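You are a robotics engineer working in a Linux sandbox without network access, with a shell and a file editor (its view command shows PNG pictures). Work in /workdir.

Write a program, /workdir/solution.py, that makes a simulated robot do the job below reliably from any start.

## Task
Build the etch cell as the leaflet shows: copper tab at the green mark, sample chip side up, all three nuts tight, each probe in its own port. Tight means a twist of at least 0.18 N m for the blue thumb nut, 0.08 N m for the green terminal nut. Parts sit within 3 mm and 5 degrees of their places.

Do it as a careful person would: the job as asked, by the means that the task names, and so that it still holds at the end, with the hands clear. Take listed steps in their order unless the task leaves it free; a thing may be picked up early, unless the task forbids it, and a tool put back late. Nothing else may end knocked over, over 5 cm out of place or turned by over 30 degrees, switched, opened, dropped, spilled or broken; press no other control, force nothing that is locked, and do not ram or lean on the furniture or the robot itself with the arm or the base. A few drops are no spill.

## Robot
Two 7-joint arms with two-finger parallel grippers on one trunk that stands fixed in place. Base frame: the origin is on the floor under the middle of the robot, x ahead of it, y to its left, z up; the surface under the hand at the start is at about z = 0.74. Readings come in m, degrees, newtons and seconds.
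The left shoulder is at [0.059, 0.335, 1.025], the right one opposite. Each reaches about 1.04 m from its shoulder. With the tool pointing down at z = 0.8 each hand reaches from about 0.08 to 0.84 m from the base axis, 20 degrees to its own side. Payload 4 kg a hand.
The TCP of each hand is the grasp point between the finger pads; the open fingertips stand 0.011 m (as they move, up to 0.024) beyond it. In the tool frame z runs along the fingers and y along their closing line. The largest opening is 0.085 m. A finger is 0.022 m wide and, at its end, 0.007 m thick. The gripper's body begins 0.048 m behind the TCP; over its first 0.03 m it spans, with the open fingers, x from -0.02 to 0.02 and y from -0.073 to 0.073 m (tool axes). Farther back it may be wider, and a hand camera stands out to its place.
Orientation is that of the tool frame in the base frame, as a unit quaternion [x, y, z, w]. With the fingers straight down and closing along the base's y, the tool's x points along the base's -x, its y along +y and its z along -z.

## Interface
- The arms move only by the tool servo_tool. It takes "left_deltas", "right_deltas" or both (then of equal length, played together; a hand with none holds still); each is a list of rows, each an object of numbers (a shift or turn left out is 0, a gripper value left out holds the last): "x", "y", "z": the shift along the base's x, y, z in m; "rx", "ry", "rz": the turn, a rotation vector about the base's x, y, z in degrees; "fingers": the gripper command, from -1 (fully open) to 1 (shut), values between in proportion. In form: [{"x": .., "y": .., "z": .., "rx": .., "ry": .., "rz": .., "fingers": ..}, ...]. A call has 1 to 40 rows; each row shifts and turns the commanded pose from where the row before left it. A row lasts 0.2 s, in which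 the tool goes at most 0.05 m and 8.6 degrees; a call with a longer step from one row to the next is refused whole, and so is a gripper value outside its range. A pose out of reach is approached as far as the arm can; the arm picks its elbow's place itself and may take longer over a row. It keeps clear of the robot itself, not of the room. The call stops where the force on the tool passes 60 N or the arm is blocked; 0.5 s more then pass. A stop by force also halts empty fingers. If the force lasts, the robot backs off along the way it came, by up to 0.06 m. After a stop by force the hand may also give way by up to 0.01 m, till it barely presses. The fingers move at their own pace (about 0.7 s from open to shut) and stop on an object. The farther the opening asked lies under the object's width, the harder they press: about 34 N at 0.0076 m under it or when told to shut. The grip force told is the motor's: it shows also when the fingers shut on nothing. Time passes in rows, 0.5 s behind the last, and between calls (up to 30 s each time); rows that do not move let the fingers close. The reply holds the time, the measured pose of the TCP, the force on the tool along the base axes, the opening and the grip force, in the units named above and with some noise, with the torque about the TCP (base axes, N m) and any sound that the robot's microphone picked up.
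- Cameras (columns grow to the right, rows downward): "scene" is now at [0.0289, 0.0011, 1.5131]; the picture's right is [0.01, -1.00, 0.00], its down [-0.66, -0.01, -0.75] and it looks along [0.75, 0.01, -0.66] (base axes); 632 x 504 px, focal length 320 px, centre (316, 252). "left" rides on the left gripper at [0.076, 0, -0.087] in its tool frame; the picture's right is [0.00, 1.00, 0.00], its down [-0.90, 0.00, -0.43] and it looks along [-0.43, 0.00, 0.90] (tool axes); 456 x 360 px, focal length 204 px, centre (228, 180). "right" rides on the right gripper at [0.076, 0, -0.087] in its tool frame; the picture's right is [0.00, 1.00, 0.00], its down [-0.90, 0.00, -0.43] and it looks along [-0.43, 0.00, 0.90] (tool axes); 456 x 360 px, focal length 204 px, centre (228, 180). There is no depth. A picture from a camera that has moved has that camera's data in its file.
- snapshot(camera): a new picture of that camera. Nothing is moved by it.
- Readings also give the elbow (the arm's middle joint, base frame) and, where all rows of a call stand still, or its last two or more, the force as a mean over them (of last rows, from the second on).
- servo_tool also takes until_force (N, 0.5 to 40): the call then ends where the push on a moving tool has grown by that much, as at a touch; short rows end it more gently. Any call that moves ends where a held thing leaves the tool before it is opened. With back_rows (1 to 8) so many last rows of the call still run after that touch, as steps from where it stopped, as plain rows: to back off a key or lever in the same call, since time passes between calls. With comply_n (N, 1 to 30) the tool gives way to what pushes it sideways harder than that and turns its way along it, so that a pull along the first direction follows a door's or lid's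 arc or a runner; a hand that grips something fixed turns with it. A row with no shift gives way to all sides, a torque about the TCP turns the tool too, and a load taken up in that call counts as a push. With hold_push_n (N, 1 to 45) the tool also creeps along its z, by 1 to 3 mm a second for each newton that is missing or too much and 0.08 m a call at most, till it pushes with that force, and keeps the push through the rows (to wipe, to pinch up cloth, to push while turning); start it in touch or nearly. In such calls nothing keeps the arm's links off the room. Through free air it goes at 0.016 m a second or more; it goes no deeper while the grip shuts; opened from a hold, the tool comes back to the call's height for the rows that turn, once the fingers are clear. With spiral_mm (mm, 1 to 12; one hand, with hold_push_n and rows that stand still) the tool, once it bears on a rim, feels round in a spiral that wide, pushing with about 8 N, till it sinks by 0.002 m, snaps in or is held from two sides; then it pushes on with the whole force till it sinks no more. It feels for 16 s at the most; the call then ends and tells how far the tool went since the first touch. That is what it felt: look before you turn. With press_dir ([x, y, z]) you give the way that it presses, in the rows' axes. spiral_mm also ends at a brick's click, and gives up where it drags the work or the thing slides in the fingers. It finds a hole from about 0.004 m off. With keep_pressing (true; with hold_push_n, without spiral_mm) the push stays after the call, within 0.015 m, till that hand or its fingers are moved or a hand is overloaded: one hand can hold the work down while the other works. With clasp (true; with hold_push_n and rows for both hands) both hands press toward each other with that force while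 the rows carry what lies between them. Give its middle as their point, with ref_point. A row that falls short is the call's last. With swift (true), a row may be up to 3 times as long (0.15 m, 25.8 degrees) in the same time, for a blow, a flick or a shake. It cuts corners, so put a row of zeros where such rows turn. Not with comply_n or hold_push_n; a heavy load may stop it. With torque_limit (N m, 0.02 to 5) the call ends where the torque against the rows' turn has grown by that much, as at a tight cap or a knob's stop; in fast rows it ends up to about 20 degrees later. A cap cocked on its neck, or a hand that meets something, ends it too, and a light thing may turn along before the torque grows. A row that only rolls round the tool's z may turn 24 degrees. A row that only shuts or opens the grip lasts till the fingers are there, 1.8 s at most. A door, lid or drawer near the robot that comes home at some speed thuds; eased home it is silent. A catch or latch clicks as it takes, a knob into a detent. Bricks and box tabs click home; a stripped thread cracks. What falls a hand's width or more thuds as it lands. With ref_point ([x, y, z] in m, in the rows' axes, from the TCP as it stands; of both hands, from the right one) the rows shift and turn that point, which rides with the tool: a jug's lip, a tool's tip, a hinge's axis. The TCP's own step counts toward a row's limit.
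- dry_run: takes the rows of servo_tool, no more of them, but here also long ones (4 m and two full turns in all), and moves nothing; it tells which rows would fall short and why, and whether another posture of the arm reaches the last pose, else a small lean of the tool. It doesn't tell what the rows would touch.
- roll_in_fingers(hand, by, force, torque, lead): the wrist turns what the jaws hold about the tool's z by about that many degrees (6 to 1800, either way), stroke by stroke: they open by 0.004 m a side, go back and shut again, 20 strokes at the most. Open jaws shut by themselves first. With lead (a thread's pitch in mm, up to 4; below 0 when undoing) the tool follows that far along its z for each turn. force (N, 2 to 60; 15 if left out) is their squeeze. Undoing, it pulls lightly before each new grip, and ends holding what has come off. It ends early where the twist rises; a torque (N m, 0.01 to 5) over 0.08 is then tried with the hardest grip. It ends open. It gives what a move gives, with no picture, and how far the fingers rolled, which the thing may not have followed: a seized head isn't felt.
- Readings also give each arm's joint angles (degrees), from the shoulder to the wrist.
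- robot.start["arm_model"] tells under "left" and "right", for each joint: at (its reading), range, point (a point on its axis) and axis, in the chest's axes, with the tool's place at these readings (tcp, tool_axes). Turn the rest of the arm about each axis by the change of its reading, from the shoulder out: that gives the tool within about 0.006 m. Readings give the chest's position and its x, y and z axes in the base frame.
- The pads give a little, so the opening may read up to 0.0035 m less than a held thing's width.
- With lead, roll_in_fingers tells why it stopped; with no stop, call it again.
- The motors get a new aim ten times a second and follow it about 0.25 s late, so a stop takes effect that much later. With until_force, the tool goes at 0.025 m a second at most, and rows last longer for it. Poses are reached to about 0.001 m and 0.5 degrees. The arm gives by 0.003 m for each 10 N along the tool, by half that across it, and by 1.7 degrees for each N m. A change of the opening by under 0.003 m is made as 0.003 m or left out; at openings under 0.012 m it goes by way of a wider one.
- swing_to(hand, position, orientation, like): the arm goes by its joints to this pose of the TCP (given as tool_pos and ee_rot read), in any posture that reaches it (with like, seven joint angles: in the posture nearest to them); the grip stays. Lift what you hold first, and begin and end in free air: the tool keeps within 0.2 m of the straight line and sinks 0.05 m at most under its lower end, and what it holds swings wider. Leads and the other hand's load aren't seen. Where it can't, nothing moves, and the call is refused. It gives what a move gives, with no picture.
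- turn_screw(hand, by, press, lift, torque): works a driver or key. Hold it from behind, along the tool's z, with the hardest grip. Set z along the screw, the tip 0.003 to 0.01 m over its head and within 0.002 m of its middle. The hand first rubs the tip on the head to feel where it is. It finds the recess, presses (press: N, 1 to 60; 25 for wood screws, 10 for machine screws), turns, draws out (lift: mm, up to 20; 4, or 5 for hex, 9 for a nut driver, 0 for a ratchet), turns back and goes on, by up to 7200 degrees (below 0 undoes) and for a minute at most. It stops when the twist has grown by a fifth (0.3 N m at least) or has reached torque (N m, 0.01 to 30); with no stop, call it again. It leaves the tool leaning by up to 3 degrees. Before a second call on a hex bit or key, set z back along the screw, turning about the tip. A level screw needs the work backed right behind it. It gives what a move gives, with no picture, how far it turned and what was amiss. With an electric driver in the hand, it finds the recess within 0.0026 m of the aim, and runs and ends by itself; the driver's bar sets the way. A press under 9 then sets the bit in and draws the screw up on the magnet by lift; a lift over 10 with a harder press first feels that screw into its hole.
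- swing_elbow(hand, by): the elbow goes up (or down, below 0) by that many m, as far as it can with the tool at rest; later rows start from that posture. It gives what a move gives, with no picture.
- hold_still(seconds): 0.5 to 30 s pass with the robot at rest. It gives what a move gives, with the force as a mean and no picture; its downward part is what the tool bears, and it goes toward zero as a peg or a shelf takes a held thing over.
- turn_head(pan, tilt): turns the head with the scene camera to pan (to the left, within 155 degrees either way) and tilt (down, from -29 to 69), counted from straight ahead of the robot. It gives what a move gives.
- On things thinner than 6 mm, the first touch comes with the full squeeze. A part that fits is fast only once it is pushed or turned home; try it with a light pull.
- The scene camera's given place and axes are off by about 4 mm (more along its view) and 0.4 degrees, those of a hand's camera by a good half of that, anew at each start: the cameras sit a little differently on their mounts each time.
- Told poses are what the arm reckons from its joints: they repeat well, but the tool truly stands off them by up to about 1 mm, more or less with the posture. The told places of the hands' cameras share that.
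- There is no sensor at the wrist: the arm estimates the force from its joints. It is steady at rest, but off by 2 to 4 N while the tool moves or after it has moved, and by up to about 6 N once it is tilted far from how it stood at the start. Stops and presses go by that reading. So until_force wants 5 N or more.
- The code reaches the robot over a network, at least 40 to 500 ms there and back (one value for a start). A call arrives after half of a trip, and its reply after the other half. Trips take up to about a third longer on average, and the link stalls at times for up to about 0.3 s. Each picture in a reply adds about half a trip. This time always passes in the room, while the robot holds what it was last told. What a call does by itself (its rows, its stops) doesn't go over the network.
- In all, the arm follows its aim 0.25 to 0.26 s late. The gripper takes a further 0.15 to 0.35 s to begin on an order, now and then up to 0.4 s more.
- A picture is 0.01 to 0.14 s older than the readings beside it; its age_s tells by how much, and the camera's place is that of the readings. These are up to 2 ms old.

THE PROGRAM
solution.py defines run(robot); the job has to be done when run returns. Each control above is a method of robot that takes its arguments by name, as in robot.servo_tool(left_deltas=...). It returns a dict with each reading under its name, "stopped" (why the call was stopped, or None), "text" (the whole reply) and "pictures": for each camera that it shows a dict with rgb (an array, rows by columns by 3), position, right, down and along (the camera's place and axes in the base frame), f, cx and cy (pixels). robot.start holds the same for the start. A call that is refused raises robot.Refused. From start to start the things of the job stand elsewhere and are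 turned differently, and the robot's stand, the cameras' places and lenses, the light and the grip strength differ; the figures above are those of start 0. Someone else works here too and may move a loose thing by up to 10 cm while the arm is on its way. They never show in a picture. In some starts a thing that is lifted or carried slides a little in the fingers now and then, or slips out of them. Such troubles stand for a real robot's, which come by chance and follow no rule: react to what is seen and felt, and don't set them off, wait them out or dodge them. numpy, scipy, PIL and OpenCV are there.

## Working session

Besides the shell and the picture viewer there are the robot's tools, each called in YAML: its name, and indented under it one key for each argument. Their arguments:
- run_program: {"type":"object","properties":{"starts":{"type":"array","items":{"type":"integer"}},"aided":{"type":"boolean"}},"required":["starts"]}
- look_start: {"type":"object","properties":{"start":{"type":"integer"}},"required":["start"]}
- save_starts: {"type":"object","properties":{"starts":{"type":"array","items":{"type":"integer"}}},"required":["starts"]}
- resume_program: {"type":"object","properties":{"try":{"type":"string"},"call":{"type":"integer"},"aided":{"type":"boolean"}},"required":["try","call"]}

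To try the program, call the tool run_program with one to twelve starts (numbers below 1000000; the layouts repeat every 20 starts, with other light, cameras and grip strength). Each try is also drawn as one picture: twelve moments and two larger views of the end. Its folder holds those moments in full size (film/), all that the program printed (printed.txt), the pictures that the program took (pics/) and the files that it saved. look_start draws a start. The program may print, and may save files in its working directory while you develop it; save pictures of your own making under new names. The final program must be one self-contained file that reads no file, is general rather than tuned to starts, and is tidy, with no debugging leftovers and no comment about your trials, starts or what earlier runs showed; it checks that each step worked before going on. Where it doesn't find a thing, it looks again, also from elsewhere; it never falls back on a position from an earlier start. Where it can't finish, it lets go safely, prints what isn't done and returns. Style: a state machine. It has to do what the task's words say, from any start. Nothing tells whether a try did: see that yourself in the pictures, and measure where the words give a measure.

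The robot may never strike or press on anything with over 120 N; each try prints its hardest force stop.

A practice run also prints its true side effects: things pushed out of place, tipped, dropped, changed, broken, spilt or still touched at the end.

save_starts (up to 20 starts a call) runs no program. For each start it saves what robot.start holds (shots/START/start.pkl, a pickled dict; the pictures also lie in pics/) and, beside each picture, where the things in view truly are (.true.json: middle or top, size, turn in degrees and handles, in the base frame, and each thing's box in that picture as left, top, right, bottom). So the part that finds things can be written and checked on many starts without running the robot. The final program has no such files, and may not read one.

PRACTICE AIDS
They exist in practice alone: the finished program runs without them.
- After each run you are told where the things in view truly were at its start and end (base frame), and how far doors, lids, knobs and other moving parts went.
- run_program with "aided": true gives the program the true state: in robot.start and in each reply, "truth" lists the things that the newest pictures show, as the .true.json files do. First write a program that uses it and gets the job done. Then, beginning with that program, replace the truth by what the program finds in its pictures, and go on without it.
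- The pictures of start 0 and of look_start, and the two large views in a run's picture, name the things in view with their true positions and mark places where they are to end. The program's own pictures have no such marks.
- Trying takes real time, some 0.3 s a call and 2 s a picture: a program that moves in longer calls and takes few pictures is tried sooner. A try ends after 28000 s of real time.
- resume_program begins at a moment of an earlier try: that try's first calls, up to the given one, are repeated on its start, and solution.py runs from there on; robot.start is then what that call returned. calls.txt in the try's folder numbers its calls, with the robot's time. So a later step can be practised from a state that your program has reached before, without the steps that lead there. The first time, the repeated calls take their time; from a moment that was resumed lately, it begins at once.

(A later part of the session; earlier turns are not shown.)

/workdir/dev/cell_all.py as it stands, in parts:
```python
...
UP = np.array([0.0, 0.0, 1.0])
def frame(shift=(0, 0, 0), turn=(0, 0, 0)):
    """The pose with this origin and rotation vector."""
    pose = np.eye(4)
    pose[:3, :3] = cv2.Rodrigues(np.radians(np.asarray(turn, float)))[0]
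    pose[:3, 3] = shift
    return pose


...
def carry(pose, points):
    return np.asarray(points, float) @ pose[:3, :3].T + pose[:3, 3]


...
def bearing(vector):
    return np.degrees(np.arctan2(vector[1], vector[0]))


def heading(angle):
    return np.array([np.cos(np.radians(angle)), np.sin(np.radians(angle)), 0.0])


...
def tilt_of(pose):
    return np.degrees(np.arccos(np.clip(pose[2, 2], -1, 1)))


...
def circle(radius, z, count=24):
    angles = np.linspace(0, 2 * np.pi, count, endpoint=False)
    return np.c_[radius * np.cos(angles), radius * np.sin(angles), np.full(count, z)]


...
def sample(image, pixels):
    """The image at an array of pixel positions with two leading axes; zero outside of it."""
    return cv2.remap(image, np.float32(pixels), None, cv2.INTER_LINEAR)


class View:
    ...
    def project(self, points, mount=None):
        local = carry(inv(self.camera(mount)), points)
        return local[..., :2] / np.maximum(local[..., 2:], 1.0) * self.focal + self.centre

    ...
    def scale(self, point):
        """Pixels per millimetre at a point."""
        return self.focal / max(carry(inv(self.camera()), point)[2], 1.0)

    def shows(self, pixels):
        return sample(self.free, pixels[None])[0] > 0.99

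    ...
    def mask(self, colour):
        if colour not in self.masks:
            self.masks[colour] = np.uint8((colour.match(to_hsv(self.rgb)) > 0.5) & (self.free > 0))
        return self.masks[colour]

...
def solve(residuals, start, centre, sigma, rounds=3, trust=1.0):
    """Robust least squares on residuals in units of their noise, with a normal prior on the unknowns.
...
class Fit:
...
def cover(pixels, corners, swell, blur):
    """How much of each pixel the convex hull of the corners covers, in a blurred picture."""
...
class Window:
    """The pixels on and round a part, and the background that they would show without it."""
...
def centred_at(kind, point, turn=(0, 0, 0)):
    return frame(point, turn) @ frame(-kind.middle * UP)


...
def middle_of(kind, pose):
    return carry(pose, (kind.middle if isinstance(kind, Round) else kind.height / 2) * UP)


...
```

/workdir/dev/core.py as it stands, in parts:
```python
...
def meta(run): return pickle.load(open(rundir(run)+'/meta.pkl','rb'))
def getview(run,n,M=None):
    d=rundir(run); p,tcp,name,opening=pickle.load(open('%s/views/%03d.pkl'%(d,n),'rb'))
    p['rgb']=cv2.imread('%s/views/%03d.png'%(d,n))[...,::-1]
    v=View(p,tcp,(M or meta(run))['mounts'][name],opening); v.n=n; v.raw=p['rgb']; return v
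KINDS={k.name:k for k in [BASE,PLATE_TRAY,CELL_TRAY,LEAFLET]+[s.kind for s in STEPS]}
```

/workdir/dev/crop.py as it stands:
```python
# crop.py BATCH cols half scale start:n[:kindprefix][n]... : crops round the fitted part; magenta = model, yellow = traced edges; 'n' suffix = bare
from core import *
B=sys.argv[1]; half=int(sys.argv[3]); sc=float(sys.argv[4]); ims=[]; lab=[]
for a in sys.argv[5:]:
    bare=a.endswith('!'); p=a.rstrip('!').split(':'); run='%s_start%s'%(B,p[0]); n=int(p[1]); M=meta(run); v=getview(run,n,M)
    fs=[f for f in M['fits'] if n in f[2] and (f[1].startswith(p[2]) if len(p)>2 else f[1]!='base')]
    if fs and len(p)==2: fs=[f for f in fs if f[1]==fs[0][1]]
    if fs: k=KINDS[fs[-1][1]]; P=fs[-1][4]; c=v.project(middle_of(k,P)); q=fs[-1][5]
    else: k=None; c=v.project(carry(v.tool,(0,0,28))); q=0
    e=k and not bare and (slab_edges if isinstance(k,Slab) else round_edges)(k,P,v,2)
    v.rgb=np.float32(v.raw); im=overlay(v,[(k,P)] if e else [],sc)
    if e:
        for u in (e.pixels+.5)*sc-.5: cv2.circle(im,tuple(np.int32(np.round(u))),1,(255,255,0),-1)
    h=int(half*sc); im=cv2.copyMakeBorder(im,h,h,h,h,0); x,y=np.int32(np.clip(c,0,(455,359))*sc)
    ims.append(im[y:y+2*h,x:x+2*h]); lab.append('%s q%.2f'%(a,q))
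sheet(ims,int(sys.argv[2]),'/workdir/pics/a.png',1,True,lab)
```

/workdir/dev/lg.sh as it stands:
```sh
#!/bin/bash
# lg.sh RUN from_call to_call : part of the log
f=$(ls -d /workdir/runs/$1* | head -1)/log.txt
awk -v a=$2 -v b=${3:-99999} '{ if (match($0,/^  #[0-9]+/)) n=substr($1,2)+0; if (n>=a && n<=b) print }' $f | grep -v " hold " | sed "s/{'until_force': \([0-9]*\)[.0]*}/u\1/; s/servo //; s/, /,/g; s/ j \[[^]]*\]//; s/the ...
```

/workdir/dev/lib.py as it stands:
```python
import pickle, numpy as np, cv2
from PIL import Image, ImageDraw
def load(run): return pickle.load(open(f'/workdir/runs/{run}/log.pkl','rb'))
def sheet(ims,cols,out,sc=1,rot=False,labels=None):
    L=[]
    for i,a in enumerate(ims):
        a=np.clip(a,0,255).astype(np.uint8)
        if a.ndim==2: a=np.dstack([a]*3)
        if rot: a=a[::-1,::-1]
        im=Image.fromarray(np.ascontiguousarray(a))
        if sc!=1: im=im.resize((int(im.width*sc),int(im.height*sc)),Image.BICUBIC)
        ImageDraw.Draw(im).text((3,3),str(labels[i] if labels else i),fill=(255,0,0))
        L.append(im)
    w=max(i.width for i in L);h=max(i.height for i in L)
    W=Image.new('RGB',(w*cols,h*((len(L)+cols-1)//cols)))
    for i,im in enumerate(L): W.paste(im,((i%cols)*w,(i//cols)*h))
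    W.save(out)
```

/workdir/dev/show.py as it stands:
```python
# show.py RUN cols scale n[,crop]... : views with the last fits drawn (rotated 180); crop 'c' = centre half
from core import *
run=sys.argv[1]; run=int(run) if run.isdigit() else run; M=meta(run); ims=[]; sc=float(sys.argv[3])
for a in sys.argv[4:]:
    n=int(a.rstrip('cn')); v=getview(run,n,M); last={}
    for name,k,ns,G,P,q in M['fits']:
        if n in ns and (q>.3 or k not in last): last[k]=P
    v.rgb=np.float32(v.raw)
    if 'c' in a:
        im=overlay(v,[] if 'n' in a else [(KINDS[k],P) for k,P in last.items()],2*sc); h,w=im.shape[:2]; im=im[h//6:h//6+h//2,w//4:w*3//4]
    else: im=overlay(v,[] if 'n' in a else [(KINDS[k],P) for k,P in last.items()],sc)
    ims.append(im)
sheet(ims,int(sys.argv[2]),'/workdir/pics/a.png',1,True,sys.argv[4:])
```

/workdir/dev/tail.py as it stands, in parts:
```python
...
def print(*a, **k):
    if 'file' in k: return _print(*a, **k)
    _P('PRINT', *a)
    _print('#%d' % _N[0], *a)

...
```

```bash
cd /workdir/dev; ./lg.sh 018_start21 660 760 200
```

```text
  #660 t1982 roll_ r n0 {'by': 720,'lead': 1.25,'torque': 0.3} pos [667.2,-114.7,826.7] F [0.4,-1.2,0.6] open 39.1 gf 0 STOP the twist at the wrist rose to the torque asked for yaw -81 tq 0.06
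      fingers rolled: 45.0 | strokes: 2
  #661 t1983 r n1  pos [667.2,-114.7,826.7] F [0.5,-1.1,0.7] open 36.3 gf 0 
  #662 t1984 r n3  pos [667.3,-113.9,826.3] F [-1.6,-0.9,0.2] open 36.3 gf 0 
  #663 t2000 roll_ r n0 {'by': 720,'lead': 1.25,'torque': 0.3} pos [667.1,-113.9,825.6] F [-0.9,-2.5,1.5] open 39.1 gf 0 STOP the twist at the wrist rose to the torque asked for yaw -81 tq -0.02
      fingers rolled: 39.0 | strokes: 2
  #664 t2001 r n1  pos [667.1,-113.9,825.6] F [-1.0,-2.5,1.5] open 36.3 gf 0 
  #665 t2002 r n3  pos [667.7,-114.6,826.3] F [-2.3,-1.0,2.2] open 36.3 gf 0 
  #666 t2029 roll_ r n0 {'by': 720,'lead': 1.25,'torque': 0.3} pos [667.5,-114.4,826.5] F [-0.7,-1.2,-0.5] open 39.1 gf 0 STOP the twist at the wrist rose to the torque asked for yaw -172 tq -0.02
      fingers rolled: 133.0 | strokes: 4
  #667 t2030 r n1  pos [667.5,-114.4,826.5] F [-0.6,-1.2,-0.5] open 36.3 gf 0 
  #668 t2035 r n17  pos [667.6,-114.5,826.5] F [-0.4,-2.6,1.5] open 36.3 gf 0 
  #669 t2050 roll_ r n0 {'by': 720,'lead': 1.25,'torque': 0.3} pos [667.4,-115.4,825.8] F [0.0,-1.8,2.1] open 39.1 gf 0 STOP the twist at the wrist rose to the torque asked for yaw -82 tq -0.07
      fingers rolled: 48.0 | strokes: 2
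  #670 t2051 r n1  pos [667.4,-115.4,825.8] F [-0.1,-1.8,2.1] open 36.3 gf 0 
  #671 t2052 r n3  pos [667.6,-114.2,825.9] F [-1.0,-1.8,0.9] open 36.3 gf 0 
  #672 t2065 roll_ r n0 {'by': 720,'lead': 1.25,'torque': 0.3} pos [667.3,-114.6,826.8] F [-1.8,-2.1,1.2] open 39.6 gf 0 STOP the twist at the wrist rose to the torque asked for yaw -92 tq -0.03
      fingers rolled: 1.0 | strokes: 2
  #673 t2066 r n1  pos [667.3,-114.6,826.8] F [-1.8,-2.1,1.1] open 36.3 gf 0 
  #674 t2068 r n4 u7 pos [667.0,-114.7,839.4] F [0.1,-2.5,-0.1] open 36.3 gf 0 
== CHECK blue thumb nut call 674 real 4614
  #675 t2069 r n3  pos [667.3,-114.6,880.5] F [0.1,-0.8,0.2] open 36.3 gf 0 
  #676 t2070 r n1  pos [667.3,-114.6,880.4] F [0.1,-0.8,0.3] open 85.1 gf 0 
  #677 t2072 r n7  pos [672.6,-105.4,908.5] F [-0.5,-3.1,-0.3] open 85.1 gf 0 
  #680 t2078 r n17  pos [659.7,-108.6,908.4] F [-1.2,-1.6,1.2] open 85.1 gf 0 
    edge base [682] q1.00 [666.5 -28.5 739.8 y-89.5 t0.0] d(-0.26 -0.08 -0.19 | 0.0 0.0 -0.0)
    edge base [682] q1.00 [666.5 -28.5 739.8 y-89.5 t0.0] d(-0.27 -0.08 -0.19 | 0.0 0.0 -0.0)
    edge blue thumb nut [679,682] q0.99 [667.3 -114.9 797.4 y-89.5 t1.1] d(0.44 -0.03 -0.38 | -0.7 -0.9 0.0)
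== NEXT_STEP blue thumb nut call 682 real 4626
== LOCATE green terminal nut call 682 real 4626
  #683 t2084 swing r n0  pos [419.7,-520.0,980.0] F [-0.5,-2.0,0.7] open 85.1 gf 0 
  #684 t2085 l n1  pos [420.3,520.0,980.1] F [0.2,0.8,0.6] open 85.1 gf 0 
  #685 t2089 l n16  pos [472.2,354.8,880.4] F [0.2,0.1,-0.3] open 85.1 gf 0 
  #688 t2095 l n17  pos [462.5,346.9,880.5] F [-0.2,-0.9,-0.7] open 85.1 gf 0 
    any green terminal nut [690,687] q0.82 [470.7 352.9 748.9 y69.7 t92.6] d(8.18 -4.00 8.61 | -42.6 -82.2 4.0)
== CHOOSE green terminal nut call 690 real 4644
  #691 dry every row is in reach
== PICK green terminal nut call 691 real 4646
    plan left spot grip (18.16 0.00 -10.50 | -0.0 -90.0 -0.0) take [461.2 357.3 768.9 y155.2 t0.0] leave [490.0 -0.0 768.9 y60.0 t0.0]
  #692 t2100 l n1  pos [462.6,346.8,880.4] F [-0.2,-0.9,-0.6] open 31.3 gf 0 
  #693 t2104 l n18  pos [460.8,357.1,800.0] F [0.5,-2.8,0.6] open 31.3 gf 0 
    round green terminal nut [695] q0.73 [470.7 352.9 747.1 y65.2 t90.0] d(3.66 -0.03 -0.00 | -0.0 0.0 0.0)
  #696 t2108 l n8 u7 pos [461.3,357.1,771.8] F [-0.1,-1.3,0.0] open 31.3 gf 0 
  #697 t2109 l n4 u7 pos [461.3,357.2,766.4] F [0.5,-3.0,1.1] open 31.3 gf 0 
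  #698 t2111 l n1  pos [461.4,357.3,766.6] F [0.5,-2.9,1.3] open 22.1 gf 24 
  #699 t2113 l n7  pos [461.3,357.8,821.6] F [0.0,-0.1,-0.8] open 22.1 gf 25 
    edge green terminal nut [701] q0.96 [471.5 353.2 803.5 y55.1 t90.0] d(0.00 -0.16 -1.06 | -0.0 0.0 0.0)
== SET_DOWN green terminal nut call 701 real 4664
  #702 t2121 l n32  pos [490.6,0.9,793.6] F [0.0,-2.6,0.3] open 22.1 gf 26 
    edge green terminal nut [704] q0.60 [485.2 -9.3 776.0 y-147.2 t90.2] d(-0.00 -0.11 0.08 | 0.0 -0.0 0.0)
PRINT green terminal nut: it does not sit in the fingers as it should
== RECOVER green terminal nut call 704 real 4679
  #705 t2129 l n27  pos [460.4,357.9,880.9] F [0.7,-2.5,1.8] open 22.1 gf 25 
  #706 t2137 l n37 u7 pos [460.2,357.4,773.4] F [0.7,-2.6,0.9] open 22.1 gf 25 
  #707 t2139 l n6 u7 pos [460.4,357.8,767.3] F [0.4,-2.6,0.6] open 22.1 gf 25 
  #708 t2140 l n1  pos [460.3,357.8,767.3] F [0.4,-2.6,0.4] open 32.0 gf 0 
  #709 t2142 l n4 u7 pos [460.2,357.4,779.8] F [0.1,-0.7,0.0] open 32.0 gf 0 
  #710 t2144 l n5  pos [460.3,357.3,881.5] F [0.0,-1.3,-0.3] open 32.0 gf 0 
== NEXT_STEP green terminal nut call 710 real 4711
== LOCATE green terminal nut call 710 real 4711
  #711 t2146 l n1  pos [460.4,357.3,881.1] F [0.0,-1.4,-0.3] open 85.1 gf 0 
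  #712 t2148 l n9  pos [470.8,359.5,881.1] F [1.4,-1.8,0.3] open 85.1 gf 0 
  #715 t2154 l n17  pos [465.2,348.0,881.1] F [-0.6,-1.7,0.1] open 85.1 gf 0 
    any green terminal nut [714,717] q0.82 [469.6 356.5 751.8 y168.8 t105.3] d(8.28 -1.16 12.68 | -10.2 -104.9 -7.7)
== CHOOSE green terminal nut call 717 real 4724
  #718 dry every row is in reach
== PICK green terminal nut call 718 real 4726
    plan left spot grip (18.16 0.00 -10.50 | -0.0 -90.0 -0.0) take [455.0 359.3 766.5 y169.0 t15.3] leave [490.0 -0.0 768.9 y60.0 t0.0]
  #719 t2159 l n1  pos [465.2,348.0,881.2] F [-0.5,-1.7,0.1] open 31.3 gf 0 
  #720 t2163 l n19  pos [454.2,358.6,798.4] F [1.5,-1.0,1.1] open 31.3 gf 0 
    round green terminal nut [722] q0.79 [469.7 356.0 751.3 y-11.2 t105.3] d(0.53 0.46 0.00 | -0.0 -0.0 0.0)
  #723 t2167 l n7 u7 pos [454.8,359.0,771.3] F [0.2,-0.9,1.0] open 31.3 gf 0 
  #724 t2168 l n4 u7 pos [455.3,359.3,766.0] F [-0.2,-1.7,1.9] open 31.3 gf 0 
  #725 t2170 l n1  pos [454.9,359.3,766.4] F [0.8,-1.9,0.9] open 20.5 gf 25 
  #726 t2172 l n7  pos [455.6,359.6,821.6] F [-0.2,-1.2,-1.2] open 20.5 gf 24 
    edge green terminal nut [728] q0.45 [472.1 356.3 806.9 y-11.0 t105.3] d(0.00 -0.00 -2.16 | -0.0 -0.0 0.0)
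    edge green terminal nut [728] q1.00 [471.6 356.4 802.6 y-11.0 t96.7] d(4.06 0.02 -0.46 | 0.0 -8.7 0.0)
== SET_DOWN green terminal nut call 728 real 4746
  #729 t2182 l n37  pos [491.8,2.8,796.3] F [0.4,-0.6,0.4] open 20.5 gf 25 
    edge green terminal nut [731] q0.81 [485.5 -8.5 775.6 y-80.0 t90.2] d(0.23 0.01 1.52 | 0.0 -0.0 0.0)
    edge green terminal nut [731] q0.96 [485.8 -8.1 774.9 y57.4 t86.4] d(0.93 -0.03 1.97 | 0.0 -3.8 0.0)
  #732 t2186 l n7 u7 pos [492.3,3.1,776.8] F [0.8,-2.1,0.0] open 20.5 gf 25 
  #733 t2187 l n6 u7 pos [492.2,2.8,771.6] F [-0.5,-2.2,-0.4] open 20.5 gf 25 
  #734 t2189 l n1  pos [492.2,2.7,771.6] F [-0.5,-2.3,-0.3] open 31.5 gf 0 
  #735 t2190 l n4 u7 pos [492.3,2.4,784.2] F [0.9,-1.5,-0.5] open 31.5 gf 0 
== LOCATE green terminal nut call 735 real 4773
  #736 t2192 l n5  pos [491.8,3.1,881.2] F [-0.1,-1.5,0.8] open 31.5 gf 0 
  #737 t2196 swing l n0  pos [419.5,520.2,980.2] F [-0.2,-2.2,0.1] open 31.5 gf 0 
  #738 t2196 r n1  pos [419.9,-519.9,980.1] F [-1.8,-1.8,1.4] open 85.1 gf 0 
  #739 t2201 r n19  pos [499.1,5.2,880.7] F [0.1,-3.4,0.5] open 85.1 gf 0 
  #742 t2206 r n16  pos [487.3,9.2,880.9] F [-1.4,-0.8,0.5] open 85.1 gf 0 
    any green terminal nut [744,741] q0.76 [496.8 7.6 741.5 y0.4 t42.1] d(6.19 7.50 0.88 | 32.5 -26.9 8.4)
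== SEARCH green terminal nut call 744 real 4792
PRINT green terminal nut: looking for it
    any green terminal nut [741] q0.78 [583.1 -30.8 756.6 y-4.1 t58.1] d(-13.06 -2.05 12.10 | -8.4 57.5 2.0)
    any green terminal nut [741,744] q0.76 [495.8 7.7 741.0 y-11.3 t41.7] d(3.95 6.80 -3.46 | 37.3 -18.7 -5.5)
    any green terminal nut [741] q0.81 [578.4 -21.0 783.2 y-4.6 t61.2] d(-13.04 -3.76 3.73 | -7.6 60.7 1.7)
== LOCATE green terminal nut call 744 real 4795
  #745 t2213 r n1  pos [487.2,9.3,880.9] F [-1.5,-0.9,0.4] open 85.1 gf 0 
  #746 t2217 r n18  pos [597.0,-16.8,888.3] F [-1.4,-0.9,0.8] open 85.1 gf 0 
  #749 t2223 r n17  pos [586.2,-10.2,888.2] F [-0.4,-1.3,1.5] open 85.1 gf 0 
    any green terminal nut [751,748] q0.86 [578.0 -14.0 794.6 y99.8 t99.2] d(-9.47 5.70 16.83 | 31.3 94.9 20.1)
== CHOOSE green terminal nut call 751 real 4812
  #752 dry every row is in reach
== PICK green terminal nut call 752 real 4815
    plan right spot grip (18.09 0.00 -8.92 | -0.0 -95.0 -0.0) take [589.6 -15.6 811.0 y-4.8 t4.6] leave [489.2 1.4 768.8 y-60.0 t5.0]
  #753 t2228 r n1  pos [586.2,-10.0,888.3] F [-0.4,-1.3,1.4] open 31.5 gf 0 
  #754 t2232 r n19  pos [589.4,-15.2,842.5] F [-1.9,-1.2,2.1] open 31.5 gf 0 
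    round green terminal nut [756] q0.32 [577.3 -15.6 791.2 y163.5 t99.2] d(3.43 -1.77 0.00 | -0.0 0.0 -0.0)
PRINT green terminal nut: it is no longer where it was seen
== RECOVER green terminal nut call 756 real 4824
  #757 t2235 r n1  pos [589.5,-15.2,842.7] F [-1.9,-1.2,2.1] open 31.5 gf 0 
  #758 t2236 r n3 u7 pos [589.0,-15.4,854.5] F [-2.2,-1.1,-1.6] open 31.5 gf 0 
  #759 t2237 r n2  pos [589.6,-14.6,881.4] F [-2.5,-2.3,-0.6] open 31.5 gf 0 
== NEXT_STEP green terminal nut call 759 real 4827
== LOCATE green terminal nut call 759 real 4827
  #760 t2239 r n1  pos [589.6,-15.7,880.4] F [-1.7,-2.2,0.2] open 85.1 gf 0 
```

```bash
cd /workdir/dev; python3 crop.py 018 5 40 3.5 21:687! 21:690! 21:695! 21:701! 21:704! 21:704 21:714! 21:722! 21:728! 21:731! 21:741! 21:744! 21:744 21:748! 21:751!; cp ../pics/a.png ../pics/b.png; python3 show.py 018_start21 2 1.5 741n 744n
```

```text
(no output)
```

View /workdir/pics/b.png

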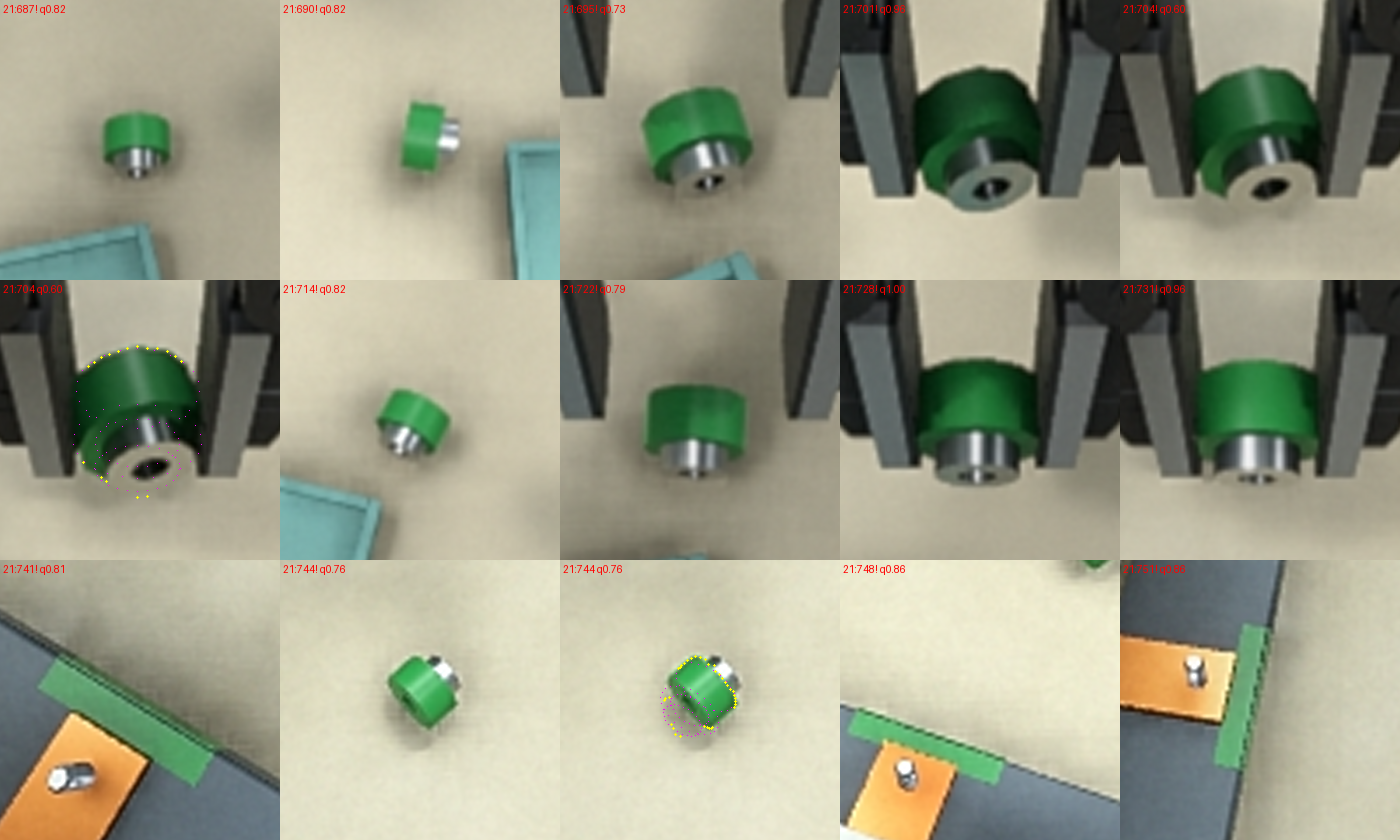

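View /workdir/pics/a.png

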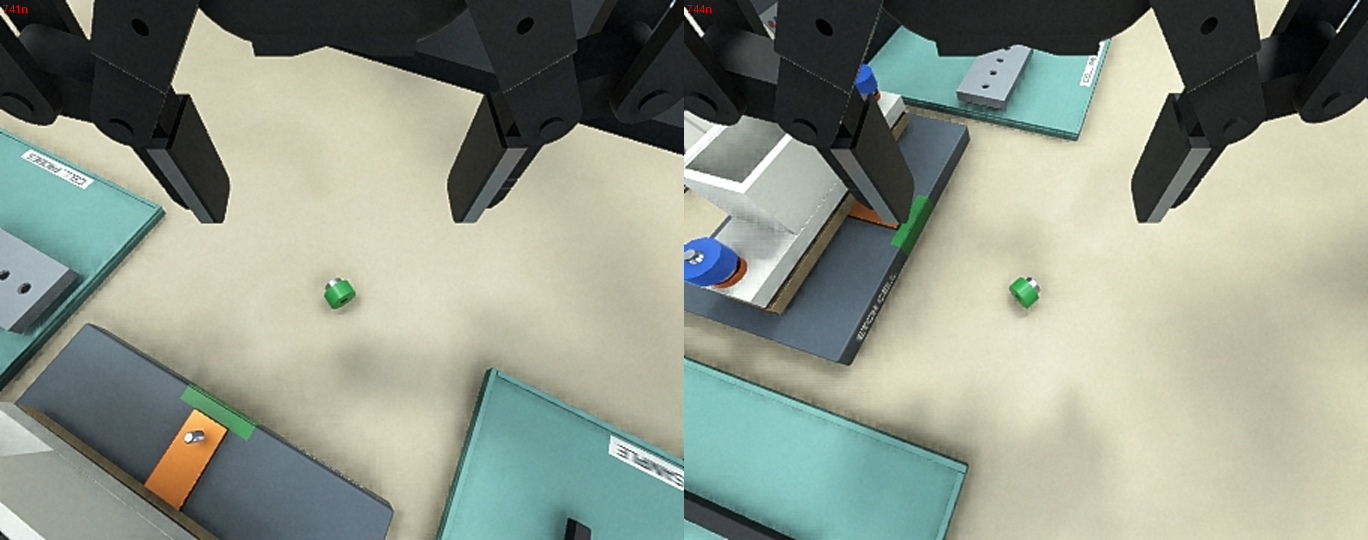

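```bash
cd /workdir; ls runs; ls shots | head -30; python3 - <<'E'
import json,glob
f=glob.glob('/workdir/shots/1/pics/*scene*.true.json')[0]
d=json.load(open(f))
for t in (d if isinstance(d,list) else d.get('things',d)):
    if 'nut' in str(t): print(t)
E
cat dev/p1.py dev/p2.py
```

```text
002_start6
003_start0
004_start2
004_start7
005_start6
006_start0
007_start2
008_start2
009_start2
010_start2
011_start2
012_start2
013_start2
014_start2
015_start2
016_start2
017_start2
018_start20
018_start21
018_start22
018_start23
018_start25
018_start26
018_start35
018_start39
0
1
10
11
12
13
14
15
16
17
18
19
2
3
4
5
6
7
8
9
{'name': 'blue thumb nut', 'centre': [0.535, -0.323, 0.756], 'size': [0.027, 0.027, 0.016], 'yaw': 90.0, 'tilt': 0, 'foot_top_z': [0.748, 0.764], 'box': [383, 205, 392, 213]}
{'name': 'blue thumb nut', 'centre': [0.535, -0.381, 0.756], 'size': [0.027, 0.027, 0.016], 'yaw': 90.0, 'tilt': 0, 'foot_top_z': [0.748, 0.764], 'box': [400, 203, 408, 212]}
{'name': 'green terminal nut', 'centre': [0.466, 0.357, 0.75], 'size': [0.022, 0.022, 0.016], 'yaw': 79.0, 'tilt': 90, 'foot_top_z': [0.736, 0.765], 'box': [175, 248, 183, 256]}
job.done={STEPS[i]:t for i,t in enumerate(job.world.parts[:7])}
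job.step=STEPS[7]; job.outdated=False; job.detours=0; job.sweeps=1
for h in job.hands: h.calibrated=True
def _t(self):
    hand=self.hand; t0=_tm.time()
    def st(tag): _P('   >>',tag,'real %.0f'%(_tm.time()-t0),'z %.1f'%hand.pose[2,3], 'yaw %.1f tilt %.1f'%(yaw_of(hand.pose@DOWN),tilt_of(hand.pose@DOWN)), 'roll %.0f'%hand.attitude(hand.pose)[1], hand.reading('wrist_torque'))
    def roll(by,tq):
        r=self.link.call('roll_in_fingers',hand=hand.name,by=by,lead=1.25,force=15,torque=tq); st('roll'); _P({k:v for k,v in r.items() if not k.startswith(('left','right','chest','head','text','pictures'))})
    roll(1800,.2); hand.look()
    for tq in (.2,.25,.3,.4,.6): roll(90,tq)
    hand.look()
    return State.DONE
Job.tighten=_t
_N[0]=378
```

```bash
cd /workdir/dev; ./lg.sh 018_start21 520 660 190 | grep -v "r n1 " | head -90
```

```text
  #522 t1100 r n5 u7 pos [667.7,-114.6,833.6] F [-1.0,-1.2,0.9] open 24.8 gf 25 STOP stopped in row 4 (right hand): force
== TIGHTEN blue thumb nut call 522 real 1675
  #524 t1103 r n2  pos [667.7,-114.6,833.6] F [-1.3,-1.4,1.0] open 36.3 gf 0 
  #525 t1153 roll_ r n0 {'by': 720,'lead': 1.25,'torque': 0.3} pos [667.4,-114.2,830.8] F [-1.4,-2.4,1.1] open 38.4 gf 0  yaw 90 tq -0.06
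      fingers rolled: 720.0 | strokes: 5
  #527 t1162 r n35  pos [667.4,-114.4,830.4] F [-2.1,-0.2,2.1] open 38.4 gf 0 
  #528 t1212 roll_ r n0 {'by': 720,'lead': 1.25,'torque': 0.3} pos [667.4,-114.5,827.2] F [-1.4,-1.3,0.0] open 38.4 gf 0  yaw 90 tq -0.07
      fingers rolled: 720.0 | strokes: 5
  #530 t1220 r n35  pos [667.2,-114.4,828.4] F [-1.2,-2.0,-0.1] open 38.4 gf 0 
  #531 t1280 roll_ r n0 {'by': 720,'lead': 1.25,'torque': 0.3} pos [667.6,-115.3,825.3] F [-0.4,-1.0,2.4] open 38.9 gf 0 STOP the twist at the wrist rose to the torque asked for yaw 113 tq -
      fingers rolled: 680.0 | strokes: 6
  #533 t1288 r n31  pos [668.0,-115.1,825.3] F [-2.3,-2.2,-0.2] open 35.7 gf 0 
  #534 t1301 roll_ r n0 {'by': 720,'lead': 1.25,'torque': 0.3} pos [667.1,-115.2,825.1] F [-1.7,-2.0,-0.1] open 40.5 gf 0 STOP the twist at the wrist rose to the torque asked for yaw -109 tq
      fingers rolled: 18.0 | strokes: 2
  #536 t1304 r n5  pos [668.2,-114.8,826.4] F [-0.1,-1.2,-0.3] open 36.3 gf 0 
  #537 t1317 roll_ r n0 {'by': 720,'lead': 1.25,'torque': 0.3} pos [667.3,-114.6,826.2] F [-2.0,-2.1,-0.1] open 40.5 gf 0 STOP the twist at the wrist rose to the torque asked for yaw -111 tq
      fingers rolled: 18.0 | strokes: 2
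  #539 t1320 r n5  pos [667.2,-114.6,826.1] F [-1.6,-2.3,0.7] open 36.3 gf 0 
  #540 t1333 roll_ r n0 {'by': 720,'lead': 1.25,'torque': 0.3} pos [667.2,-114.7,826.1] F [-0.6,-2.0,1.1] open 40.5 gf 0 STOP the twist at the wrist rose to the torque asked for yaw -116 tq 
      fingers rolled: 22.0 | strokes: 2
  #542 t1336 r n6  pos [667.6,-114.4,826.3] F [-2.7,-2.1,0.7] open 36.3 gf 0 
  #543 t1349 roll_ r n0 {'by': 720,'lead': 1.25,'torque': 0.3} pos [667.8,-113.8,826.4] F [-1.3,-3.2,1.1] open 40.5 gf 0 STOP the twist at the wrist rose to the torque asked for yaw -120 tq 
      fingers rolled: 22.0 | strokes: 2
  #545 t1353 r n7  pos [667.3,-115.4,825.7] F [-0.6,-1.9,1.0] open 36.3 gf 0 
  #546 t1367 roll_ r n0 {'by': 720,'lead': 1.25,'torque': 0.3} pos [667.1,-114.9,826.1] F [-1.7,-3.7,0.4] open 40.5 gf 0 STOP the twist at the wrist rose to the torque asked for yaw -119 tq 
      fingers rolled: 21.0 | strokes: 2
  #548 t1370 r n7  pos [667.3,-114.5,825.7] F [-2.6,-2.5,1.7] open 36.3 gf 0 
  #549 t1385 roll_ r n0 {'by': 720,'lead': 1.25,'torque': 0.3} pos [667.1,-113.6,826.3] F [-2.1,-2.3,0.3] open 40.5 gf 0 STOP the twist at the wrist rose to the torque asked for yaw -75 tq -
      fingers rolled: 44.0 | strokes: 2
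  #551 t1388 r n4  pos [668.2,-114.2,826.1] F [-1.7,-2.3,2.1] open 36.3 gf 0 
  #552 t1403 roll_ r n0 {'by': 720,'lead': 1.25,'torque': 0.3} pos [667.6,-114.7,825.2] F [-2.2,-2.1,1.1] open 40.5 gf 0 STOP the twist at the wrist rose to the torque asked for yaw -75 tq -
      fingers rolled: 38.0 | strokes: 2
  #554 t1406 r n4  pos [667.7,-114.9,825.7] F [-2.1,-1.2,0.6] open 36.3 gf 0 
  #555 t1420 roll_ r n0 {'by': 720,'lead': 1.25,'torque': 0.3} pos [667.7,-114.0,826.2] F [-1.5,-2.0,-0.5] open 40.5 gf 0 STOP the twist at the wrist rose to the torque asked for yaw -120 tq
      fingers rolled: 29.0 | strokes: 2
  #557 t1424 r n7  pos [667.6,-114.3,826.1] F [-1.3,-2.0,0.6] open 36.3 gf 0 
  #558 t1439 roll_ r n0 {'by': 720,'lead': 1.25,'torque': 0.3} pos [667.7,-114.4,825.8] F [-2.2,-2.0,0.1] open 40.5 gf 0 STOP the twist at the wrist rose to the torque asked for yaw -76 tq 0
      fingers rolled: 38.0 | strokes: 2
  #560 t1442 r n4  pos [667.5,-114.5,825.7] F [-1.6,-2.4,0.8] open 36.3 gf 0 
  #561 t1456 roll_ r n0 {'by': 720,'lead': 1.25,'torque': 0.3} pos [667.4,-114.6,825.9] F [-1.3,-2.4,0.2] open 40.5 gf 0 STOP the twist at the wrist rose to the torque asked for yaw -75 tq 0
      fingers rolled: 44.0 | strokes: 2
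  #563 t1459 r n4  pos [668.0,-114.0,825.7] F [-2.8,-1.4,0.6] open 36.3 gf 0 
  #564 t1474 roll_ r n0 {'by': 720,'lead': 1.25,'torque': 0.3} pos [667.5,-114.6,825.5] F [-1.3,-1.6,1.4] open 40.5 gf 0 STOP the twist at the wrist rose to the torque asked for yaw -75 tq -
      fingers rolled: 38.0 | strokes: 2
  #566 t1477 r n4  pos [667.3,-114.5,826.2] F [-2.0,-2.6,1.1] open 36.3 gf 0 
  #567 t1492 roll_ r n0 {'by': 720,'lead': 1.25,'torque': 0.3} pos [668.0,-116.0,826.3] F [-1.2,-1.9,1.3] open 40.5 gf 0 STOP the twist at the wrist rose to the torque asked for yaw -76 tq -
      fingers rolled: 45.0 | strokes: 2
  #569 t1494 r n4  pos [667.8,-114.2,826.1] F [-2.0,-1.7,1.1] open 36.3 gf 0 
  #570 t1509 roll_ r n0 {'by': 720,'lead': 1.25,'torque': 0.3} pos [667.2,-114.1,825.2] F [-1.1,-1.8,2.4] open 40.5 gf 0 STOP the twist at the wrist rose to the torque asked for yaw -77 tq 0
      fingers rolled: 38.0 | strokes: 2
  #572 t1512 r n4  pos [668.2,-114.3,825.8] F [-1.3,-1.7,-0.6] open 36.3 gf 0 
  #573 t1527 roll_ r n0 {'by': 720,'lead': 1.25,'torque': 0.3} pos [667.6,-115.1,825.6] F [-1.0,-1.5,-0.1] open 40.5 gf 0 STOP the twist at the wrist rose to the torque asked for yaw -76 tq 
      fingers rolled: 38.0 | strokes: 2
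  #575 t1530 r n4  pos [667.6,-114.5,825.9] F [-1.5,-0.4,0.6] open 36.3 gf 0 
  #576 t1543 roll_ r n0 {'by': 720,'lead': 1.25,'torque': 0.3} pos [667.6,-114.2,825.8] F [-1.4,-2.3,1.5] open 40.5 gf 0 STOP the twist at the wrist rose to the torque asked for yaw -122 tq 
      fingers rolled: 30.0 | strokes: 2
  #578 t1547 r n8  pos [667.2,-114.2,826.0] F [-1.7,-0.7,-0.5] open 36.3 gf 0 
  #579 t1562 roll_ r n0 {'by': 720,'lead': 1.25,'torque': 0.3} pos [667.5,-114.1,826.0] F [-2.3,-1.8,0.8] open 40.5 gf 0 STOP the twist at the wrist rose to the torque asked for yaw -77 tq -
      fingers rolled: 39.0 | strokes: 2
  #581 t1565 r n4  pos [667.2,-115.1,825.3] F [-1.6,-2.3,2.2] open 36.3 gf 0 
  #582 t1580 roll_ r n0 {'by': 720,'lead': 1.25,'torque': 0.3} pos [667.6,-115.4,825.6] F [-0.9,-0.1,0.7] open 40.5 gf 0 STOP the twist at the wrist rose to the torque asked for yaw -77 tq -
      fingers rolled: 39.0 | strokes: 2
  #584 t1583 r n4  pos [667.9,-114.3,826.0] F [-1.9,-1.2,1.1] open 36.3 gf 0 
  #585 t1598 roll_ r n0 {'by': 720,'lead': 1.25,'torque': 0.3} pos [667.5,-115.4,826.5] F [-0.2,-1.4,-1.0] open 40.5 gf 0 STOP the twist at the wrist rose to the torque asked for yaw -77 tq 
      fingers rolled: 45.0 | strokes: 2
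  #587 t1601 r n4  pos [668.1,-114.7,825.6] F [-0.7,-1.9,-0.1] open 36.3 gf 0 
  #588 t1615 roll_ r n0 {'by': 720,'lead': 1.25,'torque': 0.3} pos [667.3,-114.5,825.9] F [-0.9,-2.8,0.8] open 40.5 gf 0 STOP the twist at the wrist rose to the torque asked for yaw -123 tq 
      fingers rolled: 30.0 | strokes: 2
  #590 t1618 r n8  pos [667.8,-114.9,826.1] F [-1.7,-1.0,1.2] open 36.3 gf 0 
  #591 t1633 roll_ r n0 {'by': 720,'lead': 1.25,'torque': 0.3} pos [667.4,-114.4,826.2] F [-1.0,-2.5,1.3] open 40.5 gf 0 STOP the twist at the wrist rose to the torque asked for yaw -77 tq -
      fingers rolled: 39.0 | strokes: 2
  #593 t1636 r n4  pos [667.3,-114.4,826.1] F [-1.5,-1.7,0.0] open 36.3 gf 0 
  #594 t1651 roll_ r n0 {'by': 720,'lead': 1.25,'torque': 0.3} pos [667.5,-114.7,826.4] F [-2.0,-2.9,-0.2] open 40.5 gf 0 STOP the twist at the wrist rose to the torque asked for yaw -77 tq 
      fingers rolled: 45.0 | strokes: 2
  #596 t1654 r n4  pos [667.4,-115.2,825.6] F [-2.2,-2.3,1.5] open 36.3 gf 0 
  #597 t1668 roll_ r n0 {'by': 720,'lead': 1.25,'torque': 0.3} pos [667.5,-115.3,826.1] F [-1.5,-1.1,0.4] open 40.5 gf 0 STOP the twist at the wrist rose to the torque asked for yaw -77 tq -
      fingers rolled: 39.0 | strokes: 2
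  #599 t1671 r n4  pos [668.1,-114.7,826.0] F [-0.6,-2.4,-0.2] open 36.3 gf 0 
  #600 t1686 roll_ r n0 {'by': 720,'lead': 1.25,'torque': 0.3} pos [667.3,-114.7,825.8] F [-1.5,-1.8,-0.6] open 40.5 gf 0 STOP the twist at the wrist rose to the torque asked for yaw -78 tq 
      fingers rolled: 39.0 | strokes: 2
  #602 t1689 r n4  pos [667.8,-114.6,825.3] F [-1.7,-2.4,0.9] open 36.3 gf 0 
  #603 t1704 roll_ r n0 {'by': 720,'lead': 1.25,'torque': 0.3} pos [667.3,-114.3,825.8] F [-1.2,-2.5,1.4] open 40.5 gf 0 STOP the twist at the wrist rose to the torque asked for yaw -78 tq -
      fingers rolled: 39.0 | strokes: 2
  #605 t1707 r n4  pos [667.8,-114.3,825.5] F [-1.7,-1.8,-0.1] open 36.3 gf 0 
  #606 t1722 roll_ r n0 {'by': 720,'lead': 1.25,'torque': 0.3} pos [667.4,-114.6,825.6] F [-0.6,-2.0,0.7] open 40.5 gf 0 STOP the twist at the wrist rose to the torque asked for yaw -78 tq -
      fingers rolled: 38.0 | strokes: 2
  #608 t1725 r n4  pos [667.4,-114.4,826.2] F [-1.1,-0.6,1.6] open 36.3 gf 0 
  #609 t1738 roll_ r n0 {'by': 720,'lead': 1.25,'torque': 0.3} pos [667.0,-115.0,826.0] F [-0.5,-0.5,0.9] open 40.5 gf 0 STOP the twist at the wrist rose to the torque asked for yaw -124 tq 
      fingers rolled: 30.0 | strokes: 2
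  #611 t1742 r n8  pos [667.5,-114.7,826.2] F [-2.0,-1.0,2.0] open 36.3 gf 0 
```

```bash
cd /workdir/dev; cat ed.py; cat > new_fit.py <<'E'
class Patch:
    """How much each pixel round a point has the part's colour."""

    def __init__(self, kind, point, view, blur):
        self.kind, self.view, self.blur = kind, view, np.hypot(1.2 * blur, 0.8)
        reach = 0.8 * np.hypot(kind.width, kind.high - kind.low) * view.scale(point) + 2 * blur
        steps = np.arange(-reach, reach, max(1.0, 0.7 * blur))
        pixels = np.float32([pixel for pixel in product(steps, steps) if norm(pixel) < reach] + view.project(point))
        self.pixels = pixels[view.shows(pixels)]
        self.shares = sample(cv2.GaussianBlur(np.float32(view.mask(kind.colour)), (0, 0), blur), self.pixels[None])[0]

    def drawn(self, pose, swell):
        """The same for the part at this pose, of which the widest drum alone is coloured."""
        kind, share = self.kind, 0.0
        eye = carry(inv(pose), self.view.eye)[2]
        for diameter, bottom, top in sorted(kind.drums, key=lambda drum: -max(drum[1] - eye, eye - drum[2])):
            coloured = diameter > 0.9 * kind.width
            rims = carry(pose, np.vstack([circle(diameter / 2, z) for z in (bottom, top)]))
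            share += (coloured - share) * cover(self.pixels, self.view.project(rims), swell if coloured else -swell, self.blur)
        if kind.bore and not 0 < eye < kind.height:
            bore = carry(pose, circle(kind.bore / 2, kind.height if eye > 0 else 0))
            share *= 1 - 0.6 * cover(self.pixels, self.view.project(bore), -swell, self.blur)
        return share


def fit_patch(kind, guess, views, sigma, blurs):
    centred = guess @ frame(kind.middle * UP)

    def pose_at(v):
        return centred @ frame(v[:3], v[3:6]) @ frame(-kind.middle * UP)

    x = np.zeros(7)
    for blur in blurs:
        patches = [Patch(kind, middle_of(kind, pose_at(x)), view, blur) for view in views]
        def misses(v):
            return np.concatenate([p.drawn(pose_at(v), v[6]) - p.shares for p in patches])
        x = solve(lambda v: misses(v) / 0.2, x, np.zeros(7), (*sigma, 0.3), trust=0.3)
    return Fit(pose_at(x), 1 - np.sum(misses(x) ** 2) / (sum(np.sum(p.shares ** 2) for p in patches) + 1))
E
cat > t13.py <<'E'
from core import *
exec(open('new_fit.py').read())
def gain(kind,pose,views):
    g=0
    for v in views:
        w=Window(kind,pose,v,.7,())
        left,whole=(np.minimum(norm(c,axis=1),90)**2 for c in (w.misses(pose,0),w.colours-w.background))
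        g+=(whole-left).sum()
    return g/1e4
def axis(T): return 'mid %s axis bearing %.0f tilt %.0f'%(middle_of(K,T),bearing(T[:3,2]),tilt_of(T))
for run,ns,k,pt in [('018_start21',(687,690),'green terminal nut',(466,357,751)),('018_start21',(714,717),'green terminal nut',(466,357,751)),('018_start21',(741,744),'green terminal nut',(490,0,751)),('018_start21',(748,751),'green terminal nut',(583,-20,770))]:
    M=meta(run); views=[getview(run,n,M) for n in ns]; K=KINDS[k]; t=time.time()
    turns=[(0,0,0),(180,0,0)]+[90*heading(w) for w in range(0,360,45)]
    fs=[fit_patch(K,centred_at(K,np.array(pt,float),turn),views,(8,8,8,40,40,0),(2.5,1.5,.8,.8)) for turn in turns]
    print(run,ns,'%.1fs'%(time.time()-t))
    for f in sorted(fs,key=lambda f:-f.quality): print('   q%.3f'%f.quality,axis(f.pose),'gain %.0f'%gain(K,f.pose,views))
E
python3 t13.py
```

```text
def sub(p,a,b):
    p='/workdir/src/'+p; s=open(p).read(); assert s.count(a)==1,(p,s.count(a),a); open(p,'w').write(s.replace(a,b))
def span(p,a,b,new):
    p='/workdir/src/'+p; s=open(p).read(); assert s.count(a)==1,(p,s.count(a),a); i=s.index(a); j=s.index(b,i+1); open(p,'w').write(s[:i]+new+s[j:])
018_start21 (687, 690) 1.1s
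   q0.984 mid [463.32 356.59 750.32] axis bearing 169 tilt 91 gain 358
   q0.984 mid [462.23 356.88 749.74] axis bearing 170 tilt 85 gain 348
   q0.984 mid [463.33 356.6  750.32] axis bearing 169 tilt 91 gain 358
   q0.984 mid [463.31 356.59 750.36] axis bearing 169 tilt 91 gain 358
   q0.984 mid [463.31 356.61 750.22] axis bearing 169 tilt 91 gain 359
   q0.959 mid [461.41 356.88 750.7 ] axis bearing -9 tilt 102 gain 332
   q0.958 mid [461.45 356.83 750.7 ] axis bearing -8 tilt 102 gain 332
   q0.926 mid [462.85 356.51 751.52] axis bearing -14 tilt 91 gain 343
   q0.925 mid [462.86 356.51 751.42] axis bearing -13 tilt 91 gain 340
   q0.682 mid [463.25 356.55 750.73] axis bearing 25 tilt 43 gain 343
018_start21 (714, 717) 1.2s
   q0.986 mid [461.84 357.71 750.01] axis bearing 166 tilt 88 gain 374
   q0.986 mid [461.84 357.71 750.01] axis bearing 166 tilt 88 gain 374
   q0.986 mid [461.82 357.71 750.03] axis bearing 166 tilt 88 gain 374
   q0.963 mid [460.92 357.95 750.39] axis bearing -15 tilt 98 gain 333
   q0.963 mid [460.94 357.93 750.39] axis bearing -15 tilt 98 gain 338
   q0.949 mid [460.36 357.88 750.12] axis bearing 171 tilt 75 gain 332
   q0.934 mid [460.02 357.8  750.12] axis bearing -7 tilt 105 gain 315
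   q0.877 mid [461.39 358.02 749.84] axis bearing -30 tilt 88 gain 337
   q0.801 mid [460.57 358.75 750.3 ] axis bearing 142 tilt 72 gain 313
   q0.681 mid [461.73 357.81 749.03] axis bearing -21 tilt 19 gain 308
018_start21 (741, 744) 1.2s
   q0.985 mid [491.51  -0.24 750.03] axis bearing 60 tilt 90 gain 398
   q0.985 mid [491.52  -0.25 750.04] axis bearing 60 tilt 90 gain 398
   q0.911 mid [491.73   0.09 749.91] axis bearing -120 tilt 86 gain 450
   q0.910 mid [491.73   0.14 749.97] axis bearing -119 tilt 86 gain 450
   q0.901 mid [490.81  -1.25 749.99] axis bearing 56 tilt 117 gain 358
   q0.887 mid [491.21  -0.71 749.33] axis bearing 39 tilt 101 gain 344
   q0.885 mid [491.22  -0.85 749.05] axis bearing 76 tilt 15 gain 400
   q0.884 mid [491.27  -0.64 749.82] axis bearing -138 tilt 73 gain 395
   q0.753 mid [491.33  -0.53 749.58] axis bearing 105 tilt 98 gain 339
   q0.747 mid [491.1   -0.97 748.7 ] axis bearing -69 tilt 70 gain 347
018_start21 (748, 751) 1.1s
   q0.576 mid [593.83 -18.69 756.76] axis bearing -12 tilt 105 gain 188
   q0.574 mid [594.11 -18.97 755.95] axis bearing -8 tilt 104 gain 185
   q0.489 mid [594.32 -21.76 755.03] axis bearing -6 tilt 102 gain 189
   q0.424 mid [591.94 -19.74 759.34] axis bearing -28 tilt 112 gain 176
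   q0.403 mid [593.99 -21.79 760.69] axis bearing -7 tilt 97 gain 203
   q0.372 mid [593.7  -20.97 760.35] axis bearing -171 tilt 59 gain 184
   q0.258 mid [590.   -28.31 762.59] axis bearing 5 tilt 151 gain 194
   q0.214 mid [593.82 -18.63 777.06] axis bearing -23 tilt 166 gain 118
   q0.150 mid [594.02 -19.39 762.52] axis bearing 124 tilt 108 gain 168
   q0.021 mid [591.49 -21.   764.44] axis bearing 92 tilt 109 gain 139
```

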